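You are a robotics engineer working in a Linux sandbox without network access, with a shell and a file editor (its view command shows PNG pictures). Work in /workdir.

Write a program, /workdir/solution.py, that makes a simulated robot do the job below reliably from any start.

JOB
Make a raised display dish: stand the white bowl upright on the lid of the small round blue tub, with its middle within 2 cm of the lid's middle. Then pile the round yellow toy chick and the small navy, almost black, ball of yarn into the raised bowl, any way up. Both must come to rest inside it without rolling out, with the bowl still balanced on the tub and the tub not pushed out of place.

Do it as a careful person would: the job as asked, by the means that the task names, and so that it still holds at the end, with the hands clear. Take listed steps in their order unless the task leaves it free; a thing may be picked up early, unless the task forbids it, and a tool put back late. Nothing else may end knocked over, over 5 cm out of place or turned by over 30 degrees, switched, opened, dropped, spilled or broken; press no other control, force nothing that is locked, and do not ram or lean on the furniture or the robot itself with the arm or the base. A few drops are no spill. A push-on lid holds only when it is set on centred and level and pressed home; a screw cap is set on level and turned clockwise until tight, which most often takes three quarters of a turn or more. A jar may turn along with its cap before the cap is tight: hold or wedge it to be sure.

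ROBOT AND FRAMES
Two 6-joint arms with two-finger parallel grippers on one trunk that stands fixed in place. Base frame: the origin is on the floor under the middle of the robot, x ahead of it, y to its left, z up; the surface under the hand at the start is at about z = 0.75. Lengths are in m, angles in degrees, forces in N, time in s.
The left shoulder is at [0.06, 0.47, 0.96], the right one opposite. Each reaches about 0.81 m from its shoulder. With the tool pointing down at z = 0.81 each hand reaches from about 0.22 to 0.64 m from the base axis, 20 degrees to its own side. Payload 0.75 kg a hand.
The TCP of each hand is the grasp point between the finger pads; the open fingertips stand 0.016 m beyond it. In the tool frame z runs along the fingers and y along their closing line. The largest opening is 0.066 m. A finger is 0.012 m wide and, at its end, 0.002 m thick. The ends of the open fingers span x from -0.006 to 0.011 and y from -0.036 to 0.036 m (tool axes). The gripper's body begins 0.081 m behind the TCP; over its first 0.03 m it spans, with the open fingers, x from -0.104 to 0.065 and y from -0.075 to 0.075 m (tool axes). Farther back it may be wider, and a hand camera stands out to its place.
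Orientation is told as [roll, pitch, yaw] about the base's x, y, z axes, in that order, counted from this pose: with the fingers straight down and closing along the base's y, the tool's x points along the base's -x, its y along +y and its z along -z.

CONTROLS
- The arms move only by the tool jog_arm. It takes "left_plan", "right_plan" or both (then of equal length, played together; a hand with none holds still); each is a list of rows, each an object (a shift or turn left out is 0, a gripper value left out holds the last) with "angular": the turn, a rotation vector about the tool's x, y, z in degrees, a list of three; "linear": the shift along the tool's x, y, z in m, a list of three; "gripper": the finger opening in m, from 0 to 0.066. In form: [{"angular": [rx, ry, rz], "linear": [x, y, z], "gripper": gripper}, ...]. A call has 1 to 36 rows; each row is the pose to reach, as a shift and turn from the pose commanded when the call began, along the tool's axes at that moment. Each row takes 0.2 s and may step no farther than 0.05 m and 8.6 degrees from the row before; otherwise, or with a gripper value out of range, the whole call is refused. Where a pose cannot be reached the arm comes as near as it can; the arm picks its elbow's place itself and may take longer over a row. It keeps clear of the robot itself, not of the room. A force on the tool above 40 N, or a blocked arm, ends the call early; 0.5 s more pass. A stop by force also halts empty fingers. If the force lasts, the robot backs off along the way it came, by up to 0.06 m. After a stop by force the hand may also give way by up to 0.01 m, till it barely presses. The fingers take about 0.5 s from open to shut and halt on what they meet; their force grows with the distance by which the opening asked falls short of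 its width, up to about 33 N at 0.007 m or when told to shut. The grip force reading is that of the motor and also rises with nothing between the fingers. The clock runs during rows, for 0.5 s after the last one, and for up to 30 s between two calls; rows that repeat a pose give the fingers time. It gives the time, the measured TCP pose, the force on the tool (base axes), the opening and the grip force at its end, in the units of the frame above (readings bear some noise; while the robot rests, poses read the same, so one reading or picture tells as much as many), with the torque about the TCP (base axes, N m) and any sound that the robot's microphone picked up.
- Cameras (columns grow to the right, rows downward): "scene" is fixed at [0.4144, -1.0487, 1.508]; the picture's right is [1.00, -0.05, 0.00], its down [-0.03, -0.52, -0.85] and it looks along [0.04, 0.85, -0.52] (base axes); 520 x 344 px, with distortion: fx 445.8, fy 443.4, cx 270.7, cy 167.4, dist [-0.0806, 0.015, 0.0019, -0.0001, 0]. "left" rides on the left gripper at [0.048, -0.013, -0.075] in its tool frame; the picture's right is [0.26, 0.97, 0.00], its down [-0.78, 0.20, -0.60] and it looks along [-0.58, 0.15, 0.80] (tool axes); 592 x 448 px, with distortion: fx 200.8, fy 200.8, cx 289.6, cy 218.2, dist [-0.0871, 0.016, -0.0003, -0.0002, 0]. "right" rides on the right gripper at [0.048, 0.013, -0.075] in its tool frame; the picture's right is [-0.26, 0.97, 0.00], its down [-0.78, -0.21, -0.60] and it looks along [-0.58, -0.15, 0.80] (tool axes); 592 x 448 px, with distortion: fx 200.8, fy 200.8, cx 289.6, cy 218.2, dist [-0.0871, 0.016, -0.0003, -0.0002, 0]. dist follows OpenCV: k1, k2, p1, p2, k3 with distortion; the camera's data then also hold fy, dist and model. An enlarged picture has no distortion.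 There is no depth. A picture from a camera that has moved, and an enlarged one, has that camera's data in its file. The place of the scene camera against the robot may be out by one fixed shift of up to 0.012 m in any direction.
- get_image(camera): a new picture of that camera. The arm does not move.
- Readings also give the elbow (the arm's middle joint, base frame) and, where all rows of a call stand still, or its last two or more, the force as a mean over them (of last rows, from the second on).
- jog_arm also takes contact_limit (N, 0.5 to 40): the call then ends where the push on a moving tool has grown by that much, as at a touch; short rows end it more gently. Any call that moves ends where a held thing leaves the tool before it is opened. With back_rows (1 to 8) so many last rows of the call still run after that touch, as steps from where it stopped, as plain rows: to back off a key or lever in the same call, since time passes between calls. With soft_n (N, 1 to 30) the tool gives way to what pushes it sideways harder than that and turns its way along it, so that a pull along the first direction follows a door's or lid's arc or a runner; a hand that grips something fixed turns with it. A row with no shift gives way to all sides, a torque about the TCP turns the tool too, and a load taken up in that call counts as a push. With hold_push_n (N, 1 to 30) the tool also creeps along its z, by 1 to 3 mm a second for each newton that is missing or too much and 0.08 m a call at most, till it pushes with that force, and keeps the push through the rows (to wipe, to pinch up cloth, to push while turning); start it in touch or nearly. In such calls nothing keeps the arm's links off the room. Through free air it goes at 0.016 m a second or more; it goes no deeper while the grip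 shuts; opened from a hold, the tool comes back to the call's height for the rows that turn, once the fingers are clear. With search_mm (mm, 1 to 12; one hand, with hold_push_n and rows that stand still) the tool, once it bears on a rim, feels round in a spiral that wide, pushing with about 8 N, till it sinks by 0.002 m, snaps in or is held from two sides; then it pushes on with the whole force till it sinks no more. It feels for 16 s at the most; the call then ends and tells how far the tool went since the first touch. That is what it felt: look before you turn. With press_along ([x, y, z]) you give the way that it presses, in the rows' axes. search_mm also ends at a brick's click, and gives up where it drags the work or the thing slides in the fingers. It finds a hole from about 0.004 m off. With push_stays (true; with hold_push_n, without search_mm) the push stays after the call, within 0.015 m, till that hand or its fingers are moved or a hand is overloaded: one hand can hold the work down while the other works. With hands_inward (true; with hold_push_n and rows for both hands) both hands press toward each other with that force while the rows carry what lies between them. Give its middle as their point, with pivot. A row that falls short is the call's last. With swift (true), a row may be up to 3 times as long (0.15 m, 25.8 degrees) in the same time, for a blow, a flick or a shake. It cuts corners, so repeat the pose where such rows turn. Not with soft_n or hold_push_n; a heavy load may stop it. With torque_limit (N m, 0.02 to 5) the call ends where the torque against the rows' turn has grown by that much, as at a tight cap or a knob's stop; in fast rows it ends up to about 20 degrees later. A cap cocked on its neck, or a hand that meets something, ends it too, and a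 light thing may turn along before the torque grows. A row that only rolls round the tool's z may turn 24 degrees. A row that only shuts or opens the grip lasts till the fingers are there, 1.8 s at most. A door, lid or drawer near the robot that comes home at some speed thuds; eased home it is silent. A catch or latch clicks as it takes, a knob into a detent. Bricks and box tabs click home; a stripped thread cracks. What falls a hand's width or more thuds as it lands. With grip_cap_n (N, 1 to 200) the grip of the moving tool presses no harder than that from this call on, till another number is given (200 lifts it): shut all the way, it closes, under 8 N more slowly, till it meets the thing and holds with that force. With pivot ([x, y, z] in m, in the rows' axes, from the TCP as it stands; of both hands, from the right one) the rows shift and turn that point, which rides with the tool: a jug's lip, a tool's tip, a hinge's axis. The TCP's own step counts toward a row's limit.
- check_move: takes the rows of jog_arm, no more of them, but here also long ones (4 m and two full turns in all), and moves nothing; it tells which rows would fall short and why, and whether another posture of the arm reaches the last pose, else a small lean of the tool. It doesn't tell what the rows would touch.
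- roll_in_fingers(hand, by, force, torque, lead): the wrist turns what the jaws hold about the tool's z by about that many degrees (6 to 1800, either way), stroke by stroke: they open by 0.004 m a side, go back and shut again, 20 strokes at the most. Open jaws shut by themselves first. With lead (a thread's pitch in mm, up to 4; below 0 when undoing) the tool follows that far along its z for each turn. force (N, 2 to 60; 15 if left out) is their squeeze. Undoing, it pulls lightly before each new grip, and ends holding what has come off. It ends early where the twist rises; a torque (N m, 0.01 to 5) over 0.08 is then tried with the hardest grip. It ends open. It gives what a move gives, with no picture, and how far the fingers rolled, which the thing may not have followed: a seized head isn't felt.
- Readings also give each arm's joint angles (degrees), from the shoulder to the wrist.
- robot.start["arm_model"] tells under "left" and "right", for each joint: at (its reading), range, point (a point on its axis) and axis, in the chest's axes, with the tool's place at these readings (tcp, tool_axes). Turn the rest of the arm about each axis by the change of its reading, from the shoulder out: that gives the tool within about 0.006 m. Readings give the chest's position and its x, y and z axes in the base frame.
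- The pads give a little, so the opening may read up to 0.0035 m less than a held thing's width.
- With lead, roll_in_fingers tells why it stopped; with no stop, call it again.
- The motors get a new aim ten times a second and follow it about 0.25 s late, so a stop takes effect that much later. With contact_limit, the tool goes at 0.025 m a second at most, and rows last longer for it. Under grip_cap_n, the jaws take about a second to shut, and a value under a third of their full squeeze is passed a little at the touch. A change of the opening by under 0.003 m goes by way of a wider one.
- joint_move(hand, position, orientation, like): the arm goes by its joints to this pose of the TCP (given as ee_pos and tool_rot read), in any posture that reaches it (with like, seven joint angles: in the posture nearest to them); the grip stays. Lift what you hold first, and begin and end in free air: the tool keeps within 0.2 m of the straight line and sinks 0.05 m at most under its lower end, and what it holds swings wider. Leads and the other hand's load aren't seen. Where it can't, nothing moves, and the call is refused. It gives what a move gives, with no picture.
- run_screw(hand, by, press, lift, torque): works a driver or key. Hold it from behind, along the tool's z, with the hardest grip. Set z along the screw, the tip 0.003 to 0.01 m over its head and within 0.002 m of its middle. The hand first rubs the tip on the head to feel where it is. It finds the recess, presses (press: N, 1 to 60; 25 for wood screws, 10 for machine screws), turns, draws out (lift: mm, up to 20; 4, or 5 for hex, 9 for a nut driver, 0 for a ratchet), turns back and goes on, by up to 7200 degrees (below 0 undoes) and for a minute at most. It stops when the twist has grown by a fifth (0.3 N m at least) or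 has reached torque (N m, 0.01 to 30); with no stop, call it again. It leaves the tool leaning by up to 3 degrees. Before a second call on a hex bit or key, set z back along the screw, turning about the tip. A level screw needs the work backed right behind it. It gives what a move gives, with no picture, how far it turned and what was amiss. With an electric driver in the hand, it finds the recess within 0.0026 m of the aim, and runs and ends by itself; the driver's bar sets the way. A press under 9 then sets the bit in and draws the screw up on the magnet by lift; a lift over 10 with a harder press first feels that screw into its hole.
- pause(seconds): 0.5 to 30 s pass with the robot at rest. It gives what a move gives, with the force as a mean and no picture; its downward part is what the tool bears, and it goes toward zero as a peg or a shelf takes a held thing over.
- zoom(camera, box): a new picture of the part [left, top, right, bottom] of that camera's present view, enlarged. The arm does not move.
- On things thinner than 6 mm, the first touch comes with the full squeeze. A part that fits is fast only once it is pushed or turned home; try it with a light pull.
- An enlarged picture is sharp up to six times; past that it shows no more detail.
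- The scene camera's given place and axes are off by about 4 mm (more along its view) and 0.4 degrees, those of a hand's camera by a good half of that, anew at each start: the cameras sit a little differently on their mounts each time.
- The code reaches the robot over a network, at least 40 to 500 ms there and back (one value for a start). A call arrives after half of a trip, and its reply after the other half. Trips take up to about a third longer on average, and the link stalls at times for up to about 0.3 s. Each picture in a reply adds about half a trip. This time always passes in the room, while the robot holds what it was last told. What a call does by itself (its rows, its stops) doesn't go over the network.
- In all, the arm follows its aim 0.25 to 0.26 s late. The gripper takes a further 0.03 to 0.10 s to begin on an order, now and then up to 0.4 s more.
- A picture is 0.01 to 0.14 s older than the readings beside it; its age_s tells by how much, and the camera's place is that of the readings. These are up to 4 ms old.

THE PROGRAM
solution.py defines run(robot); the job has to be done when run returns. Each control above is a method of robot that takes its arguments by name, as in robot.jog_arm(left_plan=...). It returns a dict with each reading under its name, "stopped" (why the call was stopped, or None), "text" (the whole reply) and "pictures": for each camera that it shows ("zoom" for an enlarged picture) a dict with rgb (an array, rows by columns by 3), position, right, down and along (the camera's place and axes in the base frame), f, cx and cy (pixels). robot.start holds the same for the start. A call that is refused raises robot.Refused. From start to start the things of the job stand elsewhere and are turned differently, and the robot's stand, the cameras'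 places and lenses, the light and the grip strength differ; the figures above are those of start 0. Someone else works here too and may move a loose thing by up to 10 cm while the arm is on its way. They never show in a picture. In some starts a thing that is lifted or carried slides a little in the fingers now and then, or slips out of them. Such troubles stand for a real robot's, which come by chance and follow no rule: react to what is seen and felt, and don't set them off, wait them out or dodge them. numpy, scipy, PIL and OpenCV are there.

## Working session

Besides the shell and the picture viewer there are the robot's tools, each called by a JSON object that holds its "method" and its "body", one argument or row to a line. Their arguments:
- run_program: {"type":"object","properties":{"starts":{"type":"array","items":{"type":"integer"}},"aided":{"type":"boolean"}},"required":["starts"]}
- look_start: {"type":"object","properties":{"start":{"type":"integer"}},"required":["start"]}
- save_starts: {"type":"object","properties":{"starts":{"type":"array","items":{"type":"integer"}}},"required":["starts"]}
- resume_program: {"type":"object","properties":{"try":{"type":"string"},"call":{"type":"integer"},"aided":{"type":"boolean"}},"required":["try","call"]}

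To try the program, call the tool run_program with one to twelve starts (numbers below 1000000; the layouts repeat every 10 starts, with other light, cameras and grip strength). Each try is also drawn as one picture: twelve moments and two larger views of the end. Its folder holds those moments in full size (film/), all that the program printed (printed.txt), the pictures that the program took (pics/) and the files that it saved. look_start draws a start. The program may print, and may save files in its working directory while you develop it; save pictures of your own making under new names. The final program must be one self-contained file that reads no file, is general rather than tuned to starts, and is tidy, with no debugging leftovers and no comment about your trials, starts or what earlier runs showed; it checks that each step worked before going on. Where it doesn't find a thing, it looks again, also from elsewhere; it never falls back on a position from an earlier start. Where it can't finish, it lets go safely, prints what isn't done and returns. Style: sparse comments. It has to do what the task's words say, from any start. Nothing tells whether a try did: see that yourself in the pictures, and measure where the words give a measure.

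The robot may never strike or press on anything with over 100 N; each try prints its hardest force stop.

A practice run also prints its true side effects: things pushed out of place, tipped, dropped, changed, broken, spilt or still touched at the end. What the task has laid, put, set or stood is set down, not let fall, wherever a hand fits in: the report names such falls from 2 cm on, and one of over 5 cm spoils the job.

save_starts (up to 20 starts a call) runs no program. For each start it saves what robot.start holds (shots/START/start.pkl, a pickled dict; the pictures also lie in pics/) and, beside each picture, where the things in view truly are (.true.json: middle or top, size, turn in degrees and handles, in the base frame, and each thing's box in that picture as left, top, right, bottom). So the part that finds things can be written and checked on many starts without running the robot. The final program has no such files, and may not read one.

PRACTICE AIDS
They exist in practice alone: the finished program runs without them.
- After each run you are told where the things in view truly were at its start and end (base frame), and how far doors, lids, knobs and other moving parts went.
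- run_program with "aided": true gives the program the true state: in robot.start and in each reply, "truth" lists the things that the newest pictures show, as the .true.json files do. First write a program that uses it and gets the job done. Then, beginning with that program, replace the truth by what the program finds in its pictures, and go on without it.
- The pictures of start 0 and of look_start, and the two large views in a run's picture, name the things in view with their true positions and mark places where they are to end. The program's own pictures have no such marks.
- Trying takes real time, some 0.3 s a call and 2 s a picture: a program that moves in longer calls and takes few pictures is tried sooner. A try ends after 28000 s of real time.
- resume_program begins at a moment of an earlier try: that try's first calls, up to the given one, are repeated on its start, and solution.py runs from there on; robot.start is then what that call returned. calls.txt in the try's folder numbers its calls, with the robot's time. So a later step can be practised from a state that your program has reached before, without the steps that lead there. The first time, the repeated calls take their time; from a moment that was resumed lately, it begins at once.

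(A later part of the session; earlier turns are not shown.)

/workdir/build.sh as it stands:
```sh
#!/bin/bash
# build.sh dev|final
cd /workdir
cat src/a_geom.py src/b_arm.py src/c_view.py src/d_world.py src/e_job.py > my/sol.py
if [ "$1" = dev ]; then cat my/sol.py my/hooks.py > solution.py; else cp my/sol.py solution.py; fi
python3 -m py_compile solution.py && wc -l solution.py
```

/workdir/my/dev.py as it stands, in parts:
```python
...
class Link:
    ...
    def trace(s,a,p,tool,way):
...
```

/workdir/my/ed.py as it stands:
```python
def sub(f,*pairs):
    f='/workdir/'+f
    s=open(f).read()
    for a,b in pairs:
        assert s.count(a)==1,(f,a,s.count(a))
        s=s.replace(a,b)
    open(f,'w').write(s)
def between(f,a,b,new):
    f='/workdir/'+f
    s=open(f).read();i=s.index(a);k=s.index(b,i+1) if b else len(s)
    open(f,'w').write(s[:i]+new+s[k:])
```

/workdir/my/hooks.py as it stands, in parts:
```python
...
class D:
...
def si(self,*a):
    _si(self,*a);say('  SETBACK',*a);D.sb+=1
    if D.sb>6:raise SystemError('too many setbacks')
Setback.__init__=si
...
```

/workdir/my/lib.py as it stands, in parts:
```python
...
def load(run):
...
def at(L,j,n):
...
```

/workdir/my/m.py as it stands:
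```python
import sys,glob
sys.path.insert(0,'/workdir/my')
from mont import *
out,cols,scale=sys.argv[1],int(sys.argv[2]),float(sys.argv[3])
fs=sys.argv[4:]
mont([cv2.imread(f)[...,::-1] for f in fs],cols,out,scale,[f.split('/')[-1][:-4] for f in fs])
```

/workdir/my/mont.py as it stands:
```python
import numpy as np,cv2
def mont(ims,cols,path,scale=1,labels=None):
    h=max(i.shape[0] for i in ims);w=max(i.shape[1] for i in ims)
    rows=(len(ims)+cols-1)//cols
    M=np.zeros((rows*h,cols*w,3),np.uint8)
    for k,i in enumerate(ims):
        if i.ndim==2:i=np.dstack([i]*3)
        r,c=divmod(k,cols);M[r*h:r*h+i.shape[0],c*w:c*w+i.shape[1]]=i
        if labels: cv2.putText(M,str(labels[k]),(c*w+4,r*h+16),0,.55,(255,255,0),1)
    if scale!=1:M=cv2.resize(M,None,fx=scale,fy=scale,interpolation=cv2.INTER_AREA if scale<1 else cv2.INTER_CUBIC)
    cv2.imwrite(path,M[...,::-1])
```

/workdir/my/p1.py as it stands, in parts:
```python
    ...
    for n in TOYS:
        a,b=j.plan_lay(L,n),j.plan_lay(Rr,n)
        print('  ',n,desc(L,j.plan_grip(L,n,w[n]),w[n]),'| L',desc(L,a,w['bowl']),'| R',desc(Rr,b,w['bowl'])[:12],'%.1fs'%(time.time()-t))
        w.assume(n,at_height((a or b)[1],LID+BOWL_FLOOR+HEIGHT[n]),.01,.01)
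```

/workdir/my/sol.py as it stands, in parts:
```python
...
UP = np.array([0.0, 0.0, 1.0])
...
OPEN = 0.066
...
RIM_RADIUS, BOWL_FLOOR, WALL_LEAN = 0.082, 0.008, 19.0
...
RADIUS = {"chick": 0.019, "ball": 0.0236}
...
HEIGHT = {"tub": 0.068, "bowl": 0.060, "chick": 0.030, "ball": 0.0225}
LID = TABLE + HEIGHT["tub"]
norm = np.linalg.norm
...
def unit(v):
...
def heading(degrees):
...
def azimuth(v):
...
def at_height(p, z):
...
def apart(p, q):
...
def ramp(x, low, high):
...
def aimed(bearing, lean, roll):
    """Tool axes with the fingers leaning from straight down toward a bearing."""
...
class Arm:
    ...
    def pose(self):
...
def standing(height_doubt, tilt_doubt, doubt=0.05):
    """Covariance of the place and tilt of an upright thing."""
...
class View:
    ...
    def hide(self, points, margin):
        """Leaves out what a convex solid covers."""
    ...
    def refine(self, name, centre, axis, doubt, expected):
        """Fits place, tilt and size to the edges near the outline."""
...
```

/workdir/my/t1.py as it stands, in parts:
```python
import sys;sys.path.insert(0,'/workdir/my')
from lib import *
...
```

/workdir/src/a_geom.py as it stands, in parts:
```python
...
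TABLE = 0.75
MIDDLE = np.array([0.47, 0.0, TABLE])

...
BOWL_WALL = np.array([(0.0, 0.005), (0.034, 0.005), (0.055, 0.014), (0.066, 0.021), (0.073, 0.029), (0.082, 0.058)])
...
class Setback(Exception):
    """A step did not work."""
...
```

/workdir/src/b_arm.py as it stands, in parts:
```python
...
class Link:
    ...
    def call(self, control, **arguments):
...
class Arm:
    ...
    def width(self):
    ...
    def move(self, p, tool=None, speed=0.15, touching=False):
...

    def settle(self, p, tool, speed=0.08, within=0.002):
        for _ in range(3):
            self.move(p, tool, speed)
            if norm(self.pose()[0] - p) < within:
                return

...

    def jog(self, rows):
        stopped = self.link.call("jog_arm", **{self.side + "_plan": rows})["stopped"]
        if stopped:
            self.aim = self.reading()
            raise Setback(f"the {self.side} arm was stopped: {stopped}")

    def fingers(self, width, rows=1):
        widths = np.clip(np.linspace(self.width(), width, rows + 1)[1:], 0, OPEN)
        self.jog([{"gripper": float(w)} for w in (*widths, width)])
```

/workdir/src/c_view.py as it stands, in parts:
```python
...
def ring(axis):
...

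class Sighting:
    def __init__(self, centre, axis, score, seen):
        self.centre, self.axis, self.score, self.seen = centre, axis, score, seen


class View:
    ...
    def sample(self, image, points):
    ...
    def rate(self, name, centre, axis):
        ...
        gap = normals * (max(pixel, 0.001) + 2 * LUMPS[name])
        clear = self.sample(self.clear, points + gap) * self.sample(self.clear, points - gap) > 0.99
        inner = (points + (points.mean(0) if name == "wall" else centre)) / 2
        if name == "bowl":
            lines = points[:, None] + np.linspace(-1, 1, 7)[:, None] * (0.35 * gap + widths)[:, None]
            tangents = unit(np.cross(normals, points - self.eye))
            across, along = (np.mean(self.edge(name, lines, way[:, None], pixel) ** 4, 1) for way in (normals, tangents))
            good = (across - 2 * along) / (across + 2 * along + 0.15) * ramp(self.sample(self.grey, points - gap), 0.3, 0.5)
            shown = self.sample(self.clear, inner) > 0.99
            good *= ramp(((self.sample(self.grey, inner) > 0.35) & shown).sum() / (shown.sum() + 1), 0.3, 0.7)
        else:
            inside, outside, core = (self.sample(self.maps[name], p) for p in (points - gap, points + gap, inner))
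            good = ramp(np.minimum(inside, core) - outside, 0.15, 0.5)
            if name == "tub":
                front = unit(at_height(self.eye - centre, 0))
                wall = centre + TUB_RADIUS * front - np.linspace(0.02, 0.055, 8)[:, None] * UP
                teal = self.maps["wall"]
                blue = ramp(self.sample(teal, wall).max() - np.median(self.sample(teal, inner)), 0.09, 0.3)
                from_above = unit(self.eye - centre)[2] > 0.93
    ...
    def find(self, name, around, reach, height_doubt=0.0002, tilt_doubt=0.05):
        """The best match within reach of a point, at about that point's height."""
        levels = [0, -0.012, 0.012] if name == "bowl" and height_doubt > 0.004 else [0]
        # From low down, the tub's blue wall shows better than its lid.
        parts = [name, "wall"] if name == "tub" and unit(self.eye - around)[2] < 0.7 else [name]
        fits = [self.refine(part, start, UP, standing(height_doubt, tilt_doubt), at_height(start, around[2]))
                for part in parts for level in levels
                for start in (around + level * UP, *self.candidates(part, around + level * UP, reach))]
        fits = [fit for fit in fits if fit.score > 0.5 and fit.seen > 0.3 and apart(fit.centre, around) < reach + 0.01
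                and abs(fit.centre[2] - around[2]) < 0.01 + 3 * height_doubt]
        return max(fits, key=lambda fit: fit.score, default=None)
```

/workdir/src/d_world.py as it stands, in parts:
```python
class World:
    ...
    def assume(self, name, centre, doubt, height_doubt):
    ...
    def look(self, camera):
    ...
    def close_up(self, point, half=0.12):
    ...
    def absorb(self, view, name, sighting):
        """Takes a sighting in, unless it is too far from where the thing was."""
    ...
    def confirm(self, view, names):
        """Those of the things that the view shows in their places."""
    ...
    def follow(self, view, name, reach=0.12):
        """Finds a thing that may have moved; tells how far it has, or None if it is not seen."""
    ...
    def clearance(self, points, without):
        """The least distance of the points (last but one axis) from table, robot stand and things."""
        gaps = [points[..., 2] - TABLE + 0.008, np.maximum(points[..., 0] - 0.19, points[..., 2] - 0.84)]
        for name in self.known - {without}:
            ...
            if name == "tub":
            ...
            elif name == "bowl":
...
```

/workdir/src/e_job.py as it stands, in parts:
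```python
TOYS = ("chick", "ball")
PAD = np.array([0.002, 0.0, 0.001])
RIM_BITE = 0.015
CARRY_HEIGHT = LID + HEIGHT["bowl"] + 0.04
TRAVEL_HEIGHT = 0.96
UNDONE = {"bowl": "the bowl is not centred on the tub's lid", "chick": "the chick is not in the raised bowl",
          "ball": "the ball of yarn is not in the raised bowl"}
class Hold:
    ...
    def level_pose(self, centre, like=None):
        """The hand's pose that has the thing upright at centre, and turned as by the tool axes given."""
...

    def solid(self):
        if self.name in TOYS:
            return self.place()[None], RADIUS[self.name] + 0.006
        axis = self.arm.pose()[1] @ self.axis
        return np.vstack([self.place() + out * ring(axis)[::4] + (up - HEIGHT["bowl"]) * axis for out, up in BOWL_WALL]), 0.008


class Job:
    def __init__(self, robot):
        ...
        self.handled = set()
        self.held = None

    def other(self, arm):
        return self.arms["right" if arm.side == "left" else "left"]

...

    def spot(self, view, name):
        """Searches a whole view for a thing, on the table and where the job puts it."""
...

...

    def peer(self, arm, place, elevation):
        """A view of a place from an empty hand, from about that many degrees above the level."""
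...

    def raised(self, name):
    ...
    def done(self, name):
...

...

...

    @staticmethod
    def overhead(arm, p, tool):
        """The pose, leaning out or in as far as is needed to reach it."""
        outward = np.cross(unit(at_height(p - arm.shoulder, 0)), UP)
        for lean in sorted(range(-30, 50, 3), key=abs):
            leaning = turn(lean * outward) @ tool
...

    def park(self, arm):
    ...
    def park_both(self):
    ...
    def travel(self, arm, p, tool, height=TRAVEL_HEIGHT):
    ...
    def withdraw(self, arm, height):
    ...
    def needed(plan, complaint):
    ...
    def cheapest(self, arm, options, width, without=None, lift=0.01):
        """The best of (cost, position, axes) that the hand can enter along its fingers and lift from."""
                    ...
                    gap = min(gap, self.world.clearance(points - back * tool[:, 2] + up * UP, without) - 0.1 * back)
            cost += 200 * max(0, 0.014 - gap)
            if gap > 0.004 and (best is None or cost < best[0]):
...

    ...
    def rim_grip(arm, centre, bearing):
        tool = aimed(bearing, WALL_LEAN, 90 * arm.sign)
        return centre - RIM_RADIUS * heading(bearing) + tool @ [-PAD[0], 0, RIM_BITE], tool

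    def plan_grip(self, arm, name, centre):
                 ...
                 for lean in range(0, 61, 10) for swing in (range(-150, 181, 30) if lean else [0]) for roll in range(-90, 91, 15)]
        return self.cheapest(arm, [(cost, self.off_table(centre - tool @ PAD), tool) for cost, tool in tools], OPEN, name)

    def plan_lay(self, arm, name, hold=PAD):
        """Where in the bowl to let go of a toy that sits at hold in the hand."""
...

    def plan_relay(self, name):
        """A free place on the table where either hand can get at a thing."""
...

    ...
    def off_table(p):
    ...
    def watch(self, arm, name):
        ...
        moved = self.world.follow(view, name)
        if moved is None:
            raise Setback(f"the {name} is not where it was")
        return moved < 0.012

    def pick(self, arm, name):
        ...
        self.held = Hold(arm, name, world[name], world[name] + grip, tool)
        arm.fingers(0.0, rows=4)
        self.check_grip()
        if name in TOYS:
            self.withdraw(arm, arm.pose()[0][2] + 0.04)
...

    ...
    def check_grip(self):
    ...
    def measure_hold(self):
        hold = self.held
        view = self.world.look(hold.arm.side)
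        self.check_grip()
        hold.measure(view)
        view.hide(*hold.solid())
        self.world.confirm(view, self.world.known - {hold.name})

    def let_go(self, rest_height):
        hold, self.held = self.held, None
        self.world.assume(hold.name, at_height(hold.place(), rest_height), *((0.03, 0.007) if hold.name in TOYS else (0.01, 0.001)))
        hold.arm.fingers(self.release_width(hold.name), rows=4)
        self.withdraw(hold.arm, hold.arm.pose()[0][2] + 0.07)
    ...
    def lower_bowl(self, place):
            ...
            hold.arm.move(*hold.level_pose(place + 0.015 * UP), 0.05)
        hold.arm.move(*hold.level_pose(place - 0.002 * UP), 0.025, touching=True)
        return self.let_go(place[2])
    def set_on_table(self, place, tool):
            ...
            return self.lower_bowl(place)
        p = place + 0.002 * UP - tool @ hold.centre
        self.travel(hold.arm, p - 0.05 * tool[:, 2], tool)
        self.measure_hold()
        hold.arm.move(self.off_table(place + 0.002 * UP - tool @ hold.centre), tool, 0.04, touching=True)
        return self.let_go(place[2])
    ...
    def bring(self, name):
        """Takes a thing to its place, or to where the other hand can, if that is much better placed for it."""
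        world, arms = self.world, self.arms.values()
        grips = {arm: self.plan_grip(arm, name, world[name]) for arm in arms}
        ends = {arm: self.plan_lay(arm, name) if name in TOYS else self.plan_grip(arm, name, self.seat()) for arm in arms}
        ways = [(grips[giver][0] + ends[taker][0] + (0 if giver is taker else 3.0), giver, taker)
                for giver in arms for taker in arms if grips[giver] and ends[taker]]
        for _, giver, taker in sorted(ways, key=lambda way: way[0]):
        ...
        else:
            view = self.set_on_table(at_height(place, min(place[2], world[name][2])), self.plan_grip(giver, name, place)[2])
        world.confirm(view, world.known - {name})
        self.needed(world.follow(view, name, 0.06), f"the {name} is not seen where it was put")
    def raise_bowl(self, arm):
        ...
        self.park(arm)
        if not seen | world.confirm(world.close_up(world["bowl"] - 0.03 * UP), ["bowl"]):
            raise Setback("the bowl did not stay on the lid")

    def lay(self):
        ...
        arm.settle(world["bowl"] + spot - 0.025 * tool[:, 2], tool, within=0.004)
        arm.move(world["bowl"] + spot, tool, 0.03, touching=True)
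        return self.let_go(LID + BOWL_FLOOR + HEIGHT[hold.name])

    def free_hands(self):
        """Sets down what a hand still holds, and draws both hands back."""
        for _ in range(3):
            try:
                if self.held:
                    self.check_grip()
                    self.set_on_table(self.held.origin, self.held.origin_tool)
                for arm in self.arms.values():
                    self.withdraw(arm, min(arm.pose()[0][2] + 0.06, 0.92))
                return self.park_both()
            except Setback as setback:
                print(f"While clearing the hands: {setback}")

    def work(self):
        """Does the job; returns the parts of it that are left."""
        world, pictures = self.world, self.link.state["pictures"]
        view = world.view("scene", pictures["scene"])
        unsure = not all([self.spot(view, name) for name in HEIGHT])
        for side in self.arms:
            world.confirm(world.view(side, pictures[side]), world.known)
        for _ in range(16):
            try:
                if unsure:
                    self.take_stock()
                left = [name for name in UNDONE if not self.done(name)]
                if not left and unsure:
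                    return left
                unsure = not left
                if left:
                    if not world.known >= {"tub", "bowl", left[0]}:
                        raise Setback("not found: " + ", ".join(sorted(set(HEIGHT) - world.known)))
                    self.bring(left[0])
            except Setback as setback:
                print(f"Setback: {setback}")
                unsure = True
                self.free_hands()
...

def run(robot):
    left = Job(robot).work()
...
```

```bash
cd /workdir && cat > my/b1.py <<'E'
from lib import *
import re,os
for run in sys.argv[1:]:
    run=os.path.basename(run);L,j=load(run);w=j.world
    tr=open(f'/workdir/runs/{run}/trace.txt').read()
    for n in map(int,re.findall(r'^(\d+) LOOK lay/measure_hold',tr,re.M)):
        v,rgb=at(L,j,n);arm=j.arms[v.camera]
        if arm.pose()[0][2]<0.9:continue
        name,c,a=L[n]['hold'];p,T=arm.pose();v.hide((p+T@c)[None],RADIUS[name]+.006)
        def f(b):
            s=v.refine('bowl',b,UP,standing(.004,2,.006),b);return s,s.score*(s.seen+.3*(1-s.seen))/max(s.seen,.01)
        s,q=f(w['bowl'])
        fs=[f(w['bowl']+d*heading(h)) for d in(.04,.08) for h in range(0,360,60)]
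        print(run,n,'%.2f %.2f q%.2f'%(s.score,s.seen,q),(s.centre-w['bowl'])*1000,'false',' '.join('%.2f'%x for x in sorted([x[0].score for x in fs])[-3:]))
E
python3 my/b1.py runs/01[12]_start*
```

```text
011_start0 39 0.79 0.72 q0.88 [0.7 2.9 1.4] false 0.03 0.05 0.05
011_start0 59 0.56 0.54 q0.70 [1.6 0.4 1.8] false 0.02 0.02 0.07
011_start3 39 0.64 0.41 q0.92 [-0.7 -2.   1.1] false 0.06 0.10 0.12
011_start3 59 0.00 0.54 q0.00 [-2.8  0.9  1.2] false 0.06 0.13 0.15
011_start6 48 0.56 0.44 q0.77 [-0.7 -1.   1.1] false 0.03 0.06 0.11
011_start6 68 0.32 0.44 q0.45 [ 0.6  0.3 -1.7] false 0.02 0.04 0.05
012_start1 48 0.65 0.41 q0.94 [4.7 1.  0.3] false 0.10 0.14 0.15
012_start1 68 0.35 0.52 q0.44 [-0.7 -3.6  1.4] false 0.13 0.17 0.23
012_start2 43 0.81 0.70 q0.91 [ 2.5 -2.2  1. ] false 0.06 0.09 0.14
012_start2 63 0.78 0.60 q0.93 [ 1.7 -0.6  1. ] false 0.10 0.11 0.17
012_start4 57 0.64 0.42 q0.91 [ 1.5 -0.4  2.8] false 0.04 0.06 0.11
012_start4 78 0.00 0.44 q0.00 [ 0.6  1.4 -0. ] false 0.08 0.09 0.14
012_start4 80 0.69 0.46 q0.93 [0.8 1.3 0.1] false 0.04 0.07 0.10
012_start4 82 0.00 0.40 q0.00 [1.8 0.2 0.9] false 0.02 0.06 0.12
012_start5 39 0.67 0.68 q0.76 [-1.4 -0.9  2.3] false 0.08 0.09 0.09
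012_start5 41 0.65 0.66 q0.76 [0.9 1.5 2.3] false 0.10 0.10 0.21
012_start5 61 0.65 0.65 q0.76 [1.5 1.5 1.3] false 0.09 0.11 0.12
012_start7 61 0.53 0.40 q0.77 [-1.1  1.3 -1.5] false -0.01 0.06 0.08
012_start7 83 0.73 0.58 q0.89 [ 1.  -0.7  1.4] false 0.10 0.14 0.15
012_start7 85 0.00 0.56 q0.00 [-1.  -0.2  1.2] false 0.07 0.14 0.16
012_start8 46 0.59 0.44 q0.81 [ 0.9 -3.9  2.7] false 0.07 0.18 0.29
012_start8 66 0.00 0.43 q0.00 [ 1.1 -1.7  2.6] false 0.08 0.09 0.17
012_start9 63 0.55 0.44 q0.76 [ 0.  -1.   0.7] false 0.01 0.02 0.08
012_start9 83 0.00 0.44 q0.00 [ 0.9 -3.2  1.5] false 0.00 0.03 0.08
```

```bash
cd /workdir && python3 my/m.py /tmp/a.png 3 0.8 runs/012_start9/dbg_083_right.jpg runs/011_start3/dbg_059_left.jpg runs/012_start2/dbg_0{63,68}_left.jpg runs/012_start5/dbg_0{61,66}_left.jpg
```

```text
(no output)
```

View /tmp/a.png

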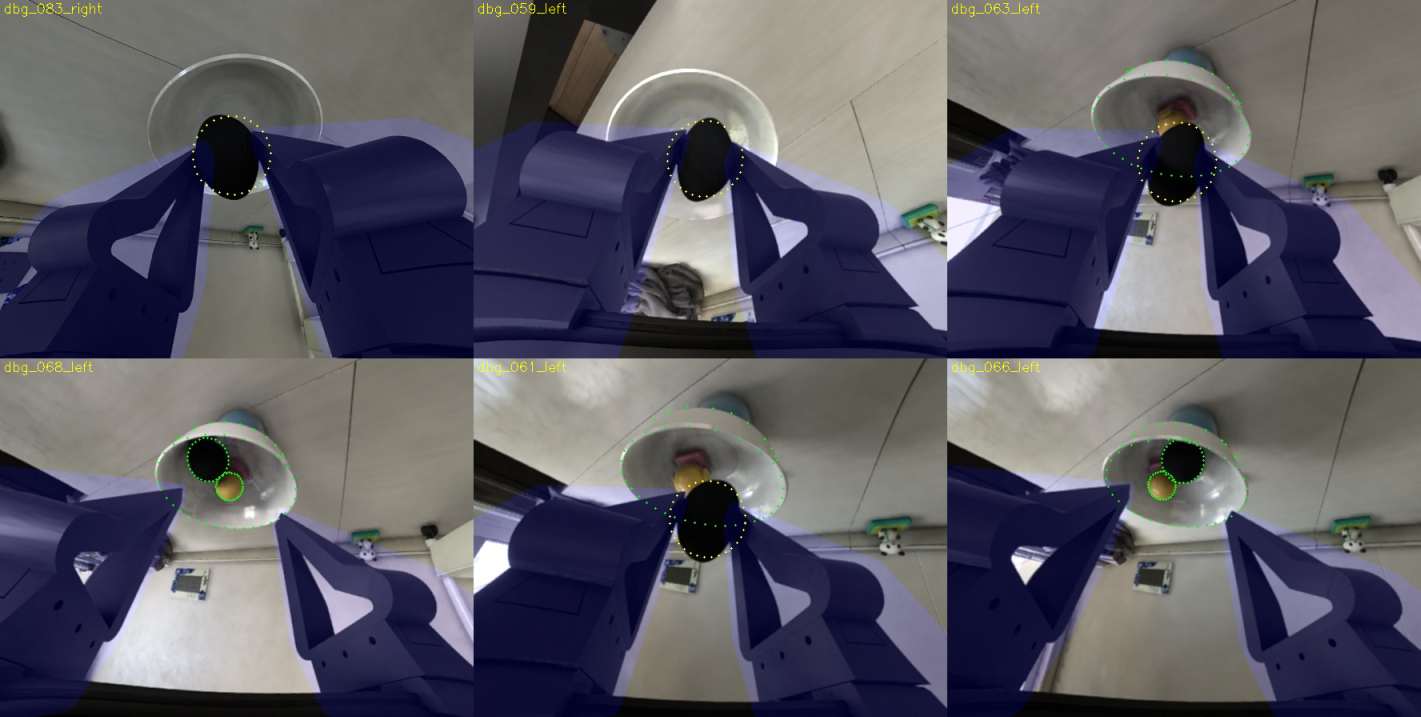

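```bash
cd /workdir && cp -r src src_v12 && cat > /tmp/e.py <<'E'
import sys;sys.path.insert(0,'/workdir/my')
from ed import *
sub('src/c_view.py',
("""            shown = self.sample(self.clear, inner) > 0.99
            good *= ramp(((self.sample(self.grey, inner) > 0.35) & shown).sum() / (shown.sum() + 1), 0.3, 0.7)
""","""            inner = np.vstack([inner, (inner + points) / 2])
            shown = self.sample(self.clear, inner) > 0.99
            good *= ramp(((self.sample(self.grey, inner) < 0.35) & shown).sum() / (shown.sum() + 10), 0.7, 0.35)
"""))
sub('src/b_arm.py',
("""    def settle(self""",'''    def lower(self, p, tool, speed):
        """A move that may end at a touch."""
        try:
            self.move(p, tool, speed, touching=True)
        except Setback:
            if norm(self.pose()[0] - p) > 0.012:
                raise

    def settle(self'''),
("""    def jog(self, rows):
        stopped = self.link.call("jog_arm", **{self.side + "_plan": rows})["stopped"]""",
"""    def jog(self, rows, **options):
        stopped = self.link.call("jog_arm", **{self.side + "_plan": rows}, **options)["stopped"]"""),
("def fingers(self, width, rows=1):","def fingers(self, width, rows=1, **options):"),
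("for w in (*widths, width)])","for w in (*widths, width)], **options)"))
sub('src/e_job.py',
("PAD = np.array([0.002, 0.0, 0.001])\nRIM_BITE = 0.015\n",
"""# Where each thing sits in the tool's frame; the chick far out, so that the fingertips miss its square foot.
PAD = {"bowl": np.array([0.002, 0.0, -0.015]), "chick": np.array([0.002, 0.0, 0.005]), "ball": np.array([0.002, 0.0, 0.003])}
SQUEEZE = {"bowl": 200, "chick": 200, "ball": 12}
RELEASE = {"bowl": 0.036, "chick": 0.054, "ball": 0.058}
# The wrist gives under the bowl's weight, which the joints do not show.
SAG = 0.005
"""),
("tool @ [-PAD[0], 0, RIM_BITE], tool","tool @ -PAD[\"bowl\"], tool"),
("centre - RIM_RADIUS * heading(bearing) + tool @ -PAD","centre - RIM_RADIUS * heading(bearing) - tool @ PAD"),
("self.off_table(centre - tool @ PAD)","self.off_table(centre - tool @ PAD[name])"),
("cost += 200 * max(0, 0.014 - gap)","cost += 3 * (max(0, 0.015 - gap) / 0.011) ** 2"),
("""    @staticmethod
    def release_width(name):
        return min(OPEN, 2 * RADIUS[name] + 0.018) if name in TOYS else 0.036

""",""),
("hold.arm.fingers(self.release_width(hold.name), rows=4)","hold.arm.fingers(max(RELEASE[hold.name], hold.arm.width() + 0.012), rows=4)"),
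("""        arm.fingers(0.0, rows=4)
        self.check_grip()
""","""        arm.fingers(0.0, rows=4, grip_cap_n=SQUEEZE[name])
        self.check_grip()
"""),
("""        hold = self.held
        for _ in range(4):
            self.measure_hold()
            if apart""","""        hold = self.held
        place = place + SAG * unit(at_height(hold.place() - hold.arm.pose()[0], 0))
        for _ in range(4):
            self.measure_hold()
            if apart"""),
("hold.arm.move(*hold.level_pose(place - 0.002 * UP), 0.025, touching=True)","hold.arm.lower(*hold.level_pose(place - 0.002 * UP), 0.025)"),
("hold.arm.move(self.off_table(place + 0.002 * UP - tool @ hold.centre), tool, 0.04, touching=True)","hold.arm.lower(self.off_table(place - tool @ hold.centre), tool, 0.04)"),
("p = place + 0.002 * UP - tool @ hold.centre\n        self.travel(hold.arm, p - 0.05 * tool[:, 2], tool)","self.travel(hold.arm, place - tool @ (hold.centre + 0.05 * UP), tool)"),
("""arm.move(world["bowl"] + spot, tool, 0.03, touching=True)""","""arm.lower(world["bowl"] + spot, tool, 0.03)"""),
("self.plan_lay(arm, name) if","self.plan_lay(arm, name, PAD[name]) if"),
)
between('src/e_job.py','    def plan_lay(','    def plan_relay(','''    def plan_lay(self, arm, name, hold):
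        """Where in the bowl to let go of a toy that sits at hold in the hand; the first leaves room for the second."""
        bowl = self.world["bowl"]
        outward = azimuth(bowl - arm.shoulder)
        others = [other for other in TOYS if other != name and self.done(other)]
        wish = bowl if others else bowl + 0.026 * heading(outward)
        tools = [(lean / 40 + abs(roll) / 120, aimed(outward, lean, roll)) for lean in range(0, 61, 5) for roll in range(-90, 91, 15)]
        options = []
        for out, bearing in [(0, 0), *itertools.product((0.009, 0.018, 0.026, 0.034), range(0, 360, 30))]:
            rest = LID + BOWL_FLOOR + 0.25 * max(0, out - 0.02) + HEIGHT[name]
            for fall in (0.003, 0.008, 0.013, 0.02, 0.03):
                spot = at_height(bowl, rest + fall) + out * heading(outward + bearing)
                nudge = max([0] + [RADIUS[name] + RADIUS[other] + 0.003 - norm(spot - self.world[other]) for other in others])
                if nudge < 0.018:
                    awkward = (20 if others else 120) * apart(spot, wish) + (fall / 0.011) ** 2 + (nudge / 0.011) ** 2
                    options += [(cost + awkward, spot - tool @ hold, tool) for cost, tool in tools]
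        return self.cheapest(arm, options, RELEASE[name], name)

''')
E
python3 /tmp/e.py && ./build.sh dev && sed -i 's/j.plan_lay(L,n),j.plan_lay(Rr,n)/j.plan_lay(L,n,PAD[n]),j.plan_lay(Rr,n,PAD[n])/; s/at_height((a or b)\[1\],/at_height((a or b)[1]+(a or b)[2]@PAD[n],/; s/\[:12\],/,/' my/p1.py && python3 my/p1.py
```

```text
1184 solution.py
0 bowl c0.5 lean19 j4=33 j5=-32 d[-77.   6. -14.] | c0.4 lean19 j4=58 j5=-90 d[-57. -52. -14.]
   chick c1.3 lean20 j4=54 j5=-55 d[-0. -0.  5.] | L c2.5 lean35 j4=48 j5=30 d[ 19. -16. -12.] | R c4.7 lean45 j4=34 j5=30 d[18. 16. -3.] 3.0s
   ball c0.3 lean0 j4=56 j5=30 d[ 2. -0.  3.] | L c3.5 lean25 j4=56 j5=-0 d[-13.  12. -13.] | R c6.3 lean25 j4=60 j5=17 d[-32.  -8.  -9.] 9.1s
1 bowl c0.8 lean19 j4=36 j5=-7 d[-75.  16. -14.] | c0.0 lean19 j4=49 j5=-90 d[-37. -68. -14.]
   chick c1.1 lean10 j4=43 j5=-103 d[-1. -1.  5.] | L c0.1 lean0 j4=69 j5=-0 d[ 18. -22. -13.] | R c1.3 lean35 j4=40 j5=30 d[ 12.  21. -12.] 2.1s
   ball c0.2 lean0 j4=33 j5=15 d[ 2. -1.  3.] | L c1.0 lean0 j4=62 j5=-0 d[-10.  12. -19.] | R c3.0 lean35 j4=42 j5=-15 d[ 15.  30. -14.] 4.9s
2 bowl c0.5 lean19 j4=33 j5=-32 d[-76.  13. -14.] | c1.0 lean19 j4=61 j5=-90 d[-58. -50. -14.]
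   chick c2.2 lean30 j4=33 j5=-0 d[-1.  0.  5.] | L c5.0 lean45 j4=35 j5=30 d[ 18. -15.  -3.] | R c6.5 lean40 j4=40 j5=-0 d[-1. -1. -4.] 4.9s
   ball c0.7 lean20 j4=36 j5=-0 d[ 1. -1.  4.] | L c4.9 lean30 j4=53 j5=-0 d[-13.  12. -13.] | R c7.4 lean30 j4=53 j5=17 d[-33.  -7.  -2.] 11.4s
3 bowl c1.5 lean19 j4=56 j5=33 d[-50.  59. -14.] | c0.0 lean19 j4=38 j5=-90 d[-43. -64. -14.]
   chick c0.3 lean0 j4=59 j5=-15 d[ 1. -1.  5.] | L c0.3 lean10 j4=67 j5=-0 d[ 15. -23. -12.] | R c0.4 lean10 j4=69 j5=-0 d[ 14.  23. -12.] 2.1s
   ball c0.9 lean10 j4=44 j5=-118 d[-2. -1.  3.] | L c1.0 lean0 j4=75 j5=-0 d[ -9.  13. -19.] | R c1.6 lean10 j4=68 j5=-15 d[ 14.  23. -17.] 4.3s
4 bowl c0.8 lean19 j4=31 j5=3 d[-75.  18. -14.] | c0.0 lean19 j4=42 j5=-90 d[-51. -58. -14.]
   chick c0.0 lean0 j4=43 j5=-0 d[ 2. -1.  5.] | L c0.7 lean25 j4=52 j5=-0 d[ 16. -20. -12.] | R c0.6 lean20 j4=57 j5=-0 d[ 17.  20. -12.] 1.9s
   ball c0.0 lean0 j4=37 j5=-0 d[ 1. -1.  3.] | L c1.4 lean15 j4=61 j5=-0 d[-10.  13. -18.] | R c2.2 lean20 j4=57 j5=-30 d[ 16.  21. -17.] 4.4s
5 bowl c1.5 lean19 j4=48 j5=43 d[-35.  69. -14.] | c0.0 lean19 j4=52 j5=-90 d[-60. -49. -14.]
   chick c0.9 lean20 j4=45 j5=-0 d[ 0. -0.  5.] | L c6.8 lean40 j4=42 j5=-0 d[-1.  1. -4.] | R c2.0 lean35 j4=44 j5=30 d[ 19.  15. -12.] 3.5s
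   ball c0.0 lean0 j4=42 j5=-0 d[ 1. -1.  3.] | L c7.5 lean30 j4=54 j5=-0 d[-24.  24.  -2.] | R c4.5 lean35 j4=47 j5=-0 d[ 26.  22. -14.] 6.1s
6 bowl c0.5 lean19 j4=32 j5=-31 d[-77.  -1. -14.] | c0.0 lean19 j4=46 j5=-90 d[-51. -58. -14.]
   chick c0.1 lean0 j4=49 j5=-0 d[ 2. -1.  5.] | L c0.7 lean25 j4=51 j5=-0 d[ 17. -19. -12.] | R c0.8 lean30 j4=45 j5=-0 d[ 16.  19. -12.] 1.9s
   ball c0.9 lean10 j4=48 j5=-131 d[-2.  0.  3.] | L c1.4 lean15 j4=60 j5=-0 d[-11.  13. -18.] | R c2.8 lean30 j4=47 j5=-30 d[ 21.  27. -15.] 4.8s
7 bowl c0.8 lean19 j4=31 j5=4 d[-64.  43. -14.] | c0.0 lean19 j4=38 j5=-90 d[-62. -46. -14.]
   chick c0.7 lean20 j4=45 j5=-0 d[ 0. -0.  5.] | L c10.0 lean50 j4=30 j5=2 d[-9. -3.  3.] | R c0.4 lean15 j4=60 j5=-0 d[ 21.  16. -12.] 3.7s
   ball c0.7 lean20 j4=42 j5=-0 d[ 0. -1.  4.] | L c10.2 lean45 j4=31 j5=-0 d[-21.  28.   8.] | R c1.8 lean15 j4=61 j5=-0 d[ 28.  22. -15.] 5.4s
8 bowl c0.8 lean19 j4=31 j5=4 d[-75.  19. -14.] | c0.0 lean19 j4=36 j5=-90 d[-50. -59. -14.]
   chick c0.0 lean0 j4=40 j5=-0 d[ 2. -1.  5.] | L c0.8 lean25 j4=53 j5=-0 d[ 14. -21. -12.] | R c0.3 lean10 j4=65 j5=-0 d[ 17.  21. -12.] 2.2s
   ball c0.3 lean0 j4=49 j5=30 d[ 2. -1.  3.] | L c1.4 lean15 j4=61 j5=-0 d[ -9.  14. -18.] | R c1.6 lean5 j4=71 j5=-44 d[  2.  20. -18.] 4.5s
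9 bowl c0.5 lean19 j4=34 j5=-33 d[-77.   7. -14.] | c0.0 lean19 j4=51 j5=-90 d[-61. -48. -14.]
   chick c0.2 lean0 j4=63 j5=15 d[ 2. -1.  5.] | L c8.0 lean45 j4=35 j5=-0 d[-1.  2. -4.] | R c1.7 lean35 j4=43 j5=15 d[ 19.  15. -12.] 4.3s
   ball c0.0 lean0 j4=62 j5=-0 d[ 1. -2.  3.] | L c8.4 lean35 j4=46 j5=-0 d[-24.  24.  -2.] | R c4.2 lean35 j4=45 j5=-0 d[ 26.  22. -14.] 7.1s
```

```bash
cd /workdir && cat > /tmp/e.py <<'E'
import sys;sys.path.insert(0,'/workdir/my')
from ed import *
sub('src/a_geom.py',("MIDDLE = np","STAND_EDGE = 0.19\nMIDDLE = np"))
sub('src/d_world.py',("points[..., 0] - 0.19","points[..., 0] - STAND_EDGE"))
sub('src/c_view.py',("and abs(fit.centre[2] - around[2]) < 0.01 + 3 * height_doubt]","and abs(fit.centre[2] - around[2]) < 0.01 + 3 * height_doubt and fit.centre[0] > STAND_EDGE + 0.01]"),
("class Sighting:",'''def solid(name, centre, axis=UP):
    """Points and a margin that cover the bowl or a toy."""
    if name in RADIUS:
        return centre[None], RADIUS[name] + 0.006
    return np.vstack([centre + out * ring(axis)[::4] + (up - HEIGHT["bowl"]) * axis for out, up in BOWL_WALL]), 0.008


class Sighting:'''))
between('src/e_job.py','    def solid(self):','class Job:','''    def solid(self):
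        return solid(self.name, self.place(), self.arm.pose()[1] @ self.axis)


''')
between('src/e_job.py','    def spot(self','    def peer(self','''    def spot(self, view, name, under=None):
        """Searches a view for a thing: all over the table, or on the thing that belongs under it."""
        world = self.world
        foot, reach = {None: (TABLE, 0.6), "tub": (LID, 0.045), "bowl": (LID + BOWL_FLOOR, 0.055)}[under]
        doubts = (0.0002, 0.05) if view.camera == "scene" else (0.012, 2.0 if name == "bowl" else 0.05)
        sighting = view.find(name, at_height(world[under] if under else MIDDLE, foot + HEIGHT[name]), reach, *doubts)
        if sighting is None:
            return False
        if under == "tub":
            sight = sighting.centre - view.eye
            behind = view.find(name, sighting.centre - HEIGHT["tub"] * sight / sight[2], 0.01, *doubts)
            if behind and behind.score > sighting.score and apart(behind.centre, world["tub"]) > 0.11:
                return False
        same_level = name in world.known and abs(world[name][2] - HEIGHT[name] - foot) < 0.02
        if same_level and world.absorb(view, name, sighting):
            return True
        may_lie_over = name in TOYS and name in self.handled
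        world.assume(name, at_height(sighting.centre, foot + HEIGHT[name]), 0.2, 0.007 if may_lie_over else 0.001)
        return world.absorb(view, name, sighting)

    def inspect_dish(self):
        """The things that are seen piled up, by the scene camera or else from above."""
        world, found = self.world, set()
        if "bowl" in self.handled and "tub" in world.known:
            for arm in (None, *self.nearest_arms(world["tub"])):
                view = self.peer(arm, world["tub"], 80) if arm else world.close_up(world["tub"] + 0.03 * UP)
                if self.spot(view, "bowl", "tub"):
                    found |= {"tub", "bowl"}
                found |= {toy for toy in TOYS if found and toy in self.handled and self.spot(view, toy, "bowl")}
                self.park_both()
                if found >= set(filter(self.raised, UNDONE)):
                    break
        return found

    def take_stock(self):
        """Finds all things anew, and looks from the hands for those that the scene camera does not show."""
        world = self.world
        piled = self.inspect_dish()
        missing = [name for name in HEIGHT if name not in piled]
        places = [world[name] for name in missing if name in world.known]
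        places += [np.array([x, y, TABLE]) for y in (0.3, 0.01, -0.3) for x in (0.36, 0.56)]
        for place in (None, *places):
            if not missing:
                break
            if place is None:
                view = world.look("scene")
                for mirage in self.mirages:
                    view.hide(mirage[None], 0.035)
            else:
                arm, other = self.nearest_arms(place)
                self.park(other)
                view = self.peer(arm, place, 80)
            if piled:
                missing = [name for name in missing if place is None or not self.spot(view, name, "bowl")]
                view.hide(*solid("bowl", world["bowl"]))
            missing = [name for name in missing if not self.spot(view, name)]
        world.known -= set(missing)

    def nearest_arms(self, place):
        return sorted(self.arms.values(), key=lambda arm: apart(arm.shoulder, place))

''')
sub('src/e_job.py',
("        self.held = None\n\n    def other","        self.held = None\n        self.mirages = []\n\n    def other"),
("""        if moved is None:
            raise""","""        if moved is None:
            self.mirages.append(self.world[name])
            raise"""),
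("""        return self.cheapest(arm, [(cost, self.off_table(centre - tool @ PAD[name]), tool) for cost, tool in tools], OPEN, name)""",
"""        options = [(cost + 4 * abs(tool[2, 1]), self.off_table(centre - tool @ PAD[name]), tool) for cost, tool in tools]
        return self.cheapest(arm, options, OPEN, name)"""),
("""        self.check_grip()
        if name in TOYS:
""","""        if name == "chick" and arm.width() > 0.044 and world[name][2] > TABLE + HEIGHT[name] - 0.003:
            # It hangs by the corners of its foot: take it higher up.
            arm.fingers(OPEN, rows=4)
            arm.move(arm.pose()[0] + 0.004 * UP, tool, 0.03)
            arm.fingers(0.0, rows=4)
        self.check_grip()
        if name in TOYS:
"""),
("""        world, arms = self.world, self.arms.values()
""","""        world, arms = self.world, self.arms.values()
        if not world.known >= {"tub", "bowl", name}:
            self.tries[name] -= 2
            raise Setback("not found: " + ", ".join(sorted(set(HEIGHT) - world.known)))
"""),
("        self.mirages = []\n","        self.mirages = []\n        self.tries = dict.fromkeys(UNDONE, 8)\n"),
("""            view = self.set_on_table(at_height(place, min(place[2], world[name][2])), self.plan_grip(giver, name, place)[2])
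""","""            tool = self.needed(self.plan_grip(giver, name, place), f"there is no room to pass the {name} on")[2]
            view = self.set_on_table(at_height(place, min(place[2], world[name][2])), tool)
"""),
("""        if not seen | world.confirm(world.close_up(world["bowl"] - 0.03 * UP), ["bowl"]):
            raise Setback("the bowl did not stay on the lid")
""","""        for view in (world.look(watcher.side), world.close_up(world["tub"] + 0.03 * UP)):
            seen |= world.confirm(view, ["bowl"])
            view.hide(*solid("bowl", world["bowl"]))
            if view.camera == watcher.side:
                world.follow(view, "tub", 0.03)
        if not seen:
            raise Setback("the bowl did not stay on the lid")
"""),
("""        self.world.confirm(view, self.world.known - {hold.name})

""","""        self.world.confirm(view, self.world.known - {hold.name})
        return view

"""),
("""            self.measure_hold()
            if norm(hold.centre - planned_for) < 0.005:
                break
""","""            view = self.measure_hold()
            if norm(hold.centre - planned_for) < 0.005:
                break
        if view.refine("bowl", world["bowl"], UP, standing(0.004, 2.0, 0.006), world["bowl"]).score < 0.32:
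            if not world.confirm(world.close_up(world["tub"] + 0.03 * UP), ["bowl"]):
                raise Setback("the bowl is not where it was")
"""),
)
between('src/e_job.py','    def free_hands(self','def run(robot)','''    def free_hands(self):
        """Sets down what a hand still holds, and draws both hands back."""
        if self.held:
            self.check_grip()
            self.set_on_table(self.held.origin, self.held.origin_tool)
        for arm in self.arms.values():
            self.withdraw(arm, min(arm.pose()[0][2] + 0.06, 0.92))
        self.park_both()

    def work(self):
        """Does the job; returns the parts of it that are left."""
        world, pictures = self.world, self.link.state["pictures"]
        view = world.view("scene", pictures["scene"])
        unsure = not all([self.spot(view, name) for name in HEIGHT])
        for side in self.arms:
            world.confirm(world.view(side, pictures[side]), world.known)
        for _ in range(36):
            try:
                if unsure:
                    self.free_hands()
                    self.take_stock()
                due = [name for name in UNDONE if not self.done(name) and self.tries[name] > 0
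                       and (name == "bowl" or self.raised("bowl"))]
                if unsure and not due:
                    break
                unsure = not due
                if due:
                    self.bring(due[0])
            except Setback as setback:
                print(f"Setback: {setback}")
                unsure = True
        return [name for name in UNDONE if not self.done(name)]


''')
sub('my/hooks.py',("if D.sb>6:","if D.sb>12:"))
E
python3 /tmp/e.py && ./build.sh dev
cat > my/s.sh <<'E'
#!/bin/bash
# short summary of runs
for d in "$@"; do echo "== $d"; grep -h "GRIP.*(0.0,)\|LET GO\|SETBACK\|REJ" $d/trace.txt | sed 's/ F \[.*//; s/ tub \[[0-9 -]*\]$//; s/^ *//; s/true shift //; s/(0.0,) //' | cut -c1-110; done
E
chmod +x my/s.sh
```

```text
1223 solution.py
```

{"method": "run_program", "body": {
  "starts": [2,4,5,57],
  "aided": true
}}

```text
start 2: the program ran to its end; ended at 183 s after 91 calls; force stops 0; side effects: none; picture: runs/013_start2/film.png
truly, at the start (base frame, m): white bowl middle [0.55, -0.274, 0.781], turned -178.0 degrees; blue tub lid middle [0.583, 0.005, 0.814], turned -21.0 degrees; yellow toy chick middle [0.64, 0.189, 0.774], turned 16.0 degrees; navy yarn ball middle [0.456, 0.065, 0.772], turned -127.0 degrees; blue tub middle [0.583, 0.005, 0.78], turned -21.0 degrees; top white drawer unit drawer middle [0.519, -0.22, 0.639], slid to 0.0 (shut 0.0, open 0.475)
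truly, at the end (base frame, m): white bowl middle [0.591, 0.001, 0.849], turned -100.0 degrees; blue tub lid middle [0.585, 0.003, 0.814], turned -22.0 degrees; yellow toy chick middle [0.6, -0.013, 0.852], turned 34.0 degrees; navy yarn ball middle [0.571, 0.019, 0.847], turned -126.0 degrees
truly, parts that move: top white drawer unit drawer slides from 0 (shut) to 475 (open) mm: 0 at the start, 0 to 0 on the way, 0 at the end; trolley castor turns from 0 (shut) to 360 (open) degrees: 0 at the start, 0 to 0 on the way, 0 at the end; trolley wheel turns from 0 (shut) to 360 (open) degrees: 0 at the start, 0 to 0 on the way, 0 at the end; trolley castor turns from 0 (shut) to 360 (open) degrees: 0 at the start, 0 to 0 on the way, 0 at the end; trolley wheel turns from 0 (shut) to 360 (open) degrees: 0 at the start, 0 to 0 on the way, 0 at the end; trolley castor turns from 0 (shut) to 360 (open) degrees: 0 at the start, 0 to 0 on the way, 0 at the end; trolley wheel turns from 0 (shut) to 360 (open) degrees: 0 at the start, 0 to 0 on the way, 0 at the end; trolley wheel turns from 0 (shut) to 360 (open) degrees: 0 at the start, 0 to 0 on the way, 0 at the end
Setback: the right arm was stopped: stopped in row 11 (right hand): the held thing left the tool; the commanded pose is now the measured one
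Setback: the bowl is not in the hand
Done.

start 4: the program ran to its end; ended at 151 s after 78 calls; force stops 0; side effects: none; picture: runs/013_start4/film.png
truly, at the start (base frame, m): white bowl middle [0.394, -0.25, 0.781], turned -110.0 degrees; blue tub lid middle [0.44, -0.013, 0.814], turned -88.0 degrees; yellow toy chick middle [0.413, 0.316, 0.774], turned 16.0 degrees; navy yarn ball middle [0.306, 0.229, 0.772], turned 123.0 degrees; blue tub middle [0.44, -0.013, 0.78], turned -88.0 degrees; purple toy tulip middle [0.541, 0.001, 0.767], turned -86.0 degrees
truly, at the end (base frame, m): white bowl middle [0.445, -0.012, 0.849], turned -49.0 degrees; yellow toy chick middle [0.458, -0.026, 0.852], turned -8.0 degrees; navy yarn ball middle [0.428, 0.01, 0.848], turned 116.0 degrees; blue tub middle [0.441, -0.012, 0.78], turned -88.0 degrees
truly, parts that move: trolley castor turns from 0 (shut) to 360 (open) degrees: 0 at the start, 0 to 0 on the way, 0 at the end; trolley wheel turns from 0 (shut) to 360 (open) degrees: 0 at the start, 0 to 0 on the way, 0 at the end; trolley castor turns from 0 (shut) to 360 (open) degrees: 0 at the start, 0 to 0 on the way, 0 at the end; trolley wheel turns from 0 (shut) to 360 (open) degrees: 0 at the start, 0 to 0 on the way, 0 at the end; trolley castor turns from 0 (shut) to 360 (open) degrees: 0 at the start, 0 to 0 on the way, 0 at the end; trolley wheel turns from 0 (shut) to 360 (open) degrees: 0 at the start, 0 to 0 on the way, 0 at the end
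Done.

start 5: the program ran to its end; ended at 193 s after 88 calls; force stops 0; side effects: none; picture: runs/013_start5/film.png
truly, at the start (base frame, m): white bowl middle [0.324, -0.327, 0.781], turned 0.0 degrees; blue tub lid middle [0.562, -0.035, 0.814], turned -107.0 degrees; yellow toy chick middle [0.572, 0.138, 0.774], turned 74.0 degrees; navy yarn ball middle [0.334, 0.187, 0.772], turned 145.0 degrees; blue tub middle [0.562, -0.035, 0.78], turned -107.0 degrees; purple toy tulip middle [0.69, -0.062, 0.767], turned -86.0 degrees
truly, at the end (base frame, m): white bowl middle [0.561, -0.039, 0.849], turned 106.0 degrees; blue tub lid middle [0.562, -0.035, 0.814], turned -107.0 degrees; yellow toy chick middle [0.578, -0.024, 0.853], turned 5.0 degrees; navy yarn ball middle [0.539, -0.06, 0.848], turned 104.0 degrees
truly, parts that move: trolley castor turns from 0 (shut) to 360 (open) degrees: 0 at the start, 0 to 0 on the way, 0 at the end; trolley wheel turns from 0 (shut) to 360 (open) degrees: 0 at the start, 0 to 0 on the way, 0 at the end; top white drawer unit drawer slides from 0 (shut) to 475 (open) mm: 0 at the start, 0 to 0 on the way, 0 at the end; second white drawer unit drawer slides from 0 (shut) to 475 (open) mm: -0 at the start, -0 to -0 on the way, -0 at the end; trolley wheel turns from 0 (shut) to 360 (open) degrees: 0 at the start, 0 to 0 on the way, 0 at the end; trolley wheel turns from 0 (shut) to 360 (open) degrees: 0 at the start, 0 to 0 on the way, 0 at the end
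Done.

start 57: the program ran to its end; ended at 193 s after 90 calls; force stops 0; side effects: none; picture: runs/013_start57/film.png
truly, at the start (base frame, m): white bowl middle [0.44, -0.387, 0.781], turned 175.0 degrees; blue tub lid middle [0.503, -0.122, 0.814], turned -177.0 degrees; yellow toy chick middle [0.559, 0.116, 0.774], turned -44.0 degrees; navy yarn ball middle [0.366, -0.05, 0.772], turned 143.0 degrees; blue tub middle [0.503, -0.122, 0.78], turned -177.0 degrees; purple toy tulip middle [0.69, -0.175, 0.767], turned -86.0 degrees
truly, at the end (base frame, m): white bowl middle [0.497, -0.123, 0.849], turned -117.0 degrees; blue tub lid middle [0.503, -0.122, 0.814], turned -177.0 degrees; yellow toy chick middle [0.507, -0.114, 0.85], turned -99.0 degrees; navy yarn ball middle [0.47, -0.145, 0.85], turned 134.0 degrees; blue tub middle [0.503, -0.122, 0.78], turned -177.0 degrees
truly, parts that move: trolley castor turns from 0 (shut) to 360 (open) degrees: 0 at the start, 0 to 0 on the way, 0 at the end; trolley wheel turns from 0 (shut) to 360 (open) degrees: 0 at the start, 0 to 0 on the way, 0 at the end
Done.
```

```bash
cd /workdir && my/s.sh runs/013_*; grep -h "HOLD ball" runs/013_*/trace.txt
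```

```text
== runs/013_start2
12 GRIP r 24.7 [470 -259 794] w 0.0038 26.8
SETBACK the right arm was stopped: stopped in row 11 (right hand): the held thing left the tool; the commanded
SETBACK the bowl is not in the hand
bowl REJ 0.75 1.00 inn [-62 5 -0] -> [547 -272 810] [-0.0 -0.0] TRUE err [60 -3 -0] tilt 0
32 GRIP r 64.6 [414 -239 797] w 0.0042 27.1
LET GO bowl [4 -5 -3] tilt 5 0 to tub [6 -2 60]
58 GRIP l 113.8 [639 184 787] w 0.0367 26.9
LET GO chick [-9 1 -16] tilt 24 5 to tub [14 -15 39]
78 GRIP l 155.7 [458 64 777] w 0.0355 8.8
LET GO ball [4 -3 -19] tilt 42 42 to tub [-14 16 29]
== runs/013_start4
11 GRIP r 26.1 [315 -233 797] w 0.0047 33.1
LET GO bowl [-1 -1 0] tilt 1 0 to tub [4 0 60]
chick REJ 0.83 0.90 inn [41 -48 0] -> [411 320 780]  TRUE err [-44 52 0] tilt 0
44 GRIP l 86.0 [452 269 784] w 0.0349 32.2
LET GO chick [-4 6 -7] tilt 25 10 to tub [16 -14 40]
64 GRIP l 124.7 [304 231 775] w 0.0414 7.1
LET GO ball [0 2 -8] tilt 37 36 to tub [-13 22 30]
== runs/013_start5
11 GRIP r 24.3 [283 -255 797] w 0.0035 31.0
LET GO bowl [0 -1 -5] tilt 2 0 to tub [-1 -5 60]
35 GRIP l 74.9 [567 140 786] w 0.0368 30.9
LET GO chick [-3 8 -7] tilt 20 0 to tub [-272 45 -38]
55 GRIP r 119.7 [287 15 786] w 0.0353 30.4
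LET GO chick [-3 -2 -7] tilt 35 12 to tub [16 11 41]
76 GRIP r 165.3 [330 190 775] w 0.0341 7.4
LET GO ball [0 -4 -18] tilt 33 36 to tub [-23 -25 30]
== runs/013_start57
11 GRIP r 26.3 [375 -347 795] w 0.0052 31.0
LET GO bowl [-2 0 -1] tilt 1 0 to tub [-6 -1 60]
37 GRIP l 80.2 [560 108 786] w 0.0345 30.9
LET GO chick [4 6 -6] tilt 20 0 to tub [-206 178 -38]
57 GRIP r 125.7 [300 52 785] w 0.0369 31.0
LET GO chick [-8 -5 -9] tilt 1 0 to tub [3 7 38]
77 GRIP r 167.3 [371 -52 776] w 0.038 9.1
LET GO ball [3 2 -15] tilt 49 60 to tub [-33 -23 32]
      HOLD ball 0.75 [-4 0 13] [-19.5 -0.0] tilt [0.2 -0.1] at [452 72 804] TRUE err [6 -4 -7] tilt 45
      HOLD ball 0.68 [-2 0 10] [-19.6 -0.0] tilt [-7.4 6.2] at [543 45 930] TRUE err [5 -4 -5] tilt 42
      HOLD ball 0.81 [-2 1 12] [0.1 -0.2] tilt [0.8 -0.6] at [302 234 800] TRUE err [-1 0 -10] tilt 45
      HOLD ball 0.80 [-3 1 13] [0.1 -0.2] tilt [-6.1 6.7] at [424 21 920] TRUE err [1 1 -9] tilt 38
      HOLD ball 0.74 [-6 -0 15] [-36.7 0.0] tilt [0.3 0.1] at [322 170 799] TRUE err [2 14 -5] tilt 44
      HOLD ball 0.75 [-6 -0 15] [-36.7 0.1] tilt [15.6 12.9] at [519 -63 922] TRUE err [3 8 -10] tilt 34
      HOLD ball 0.76 [-0 -0 13] [-19.6 0.1] tilt [-0.4 -0.4] at [364 -56 804] TRUE err [10 -1 -9] tilt 46
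      HOLD ball 0.77 [-2 -1 16] [-19.5 0.3] tilt [15.5 11.8] at [469 -146 922] TRUE err [6 0 -13] tilt 50
```

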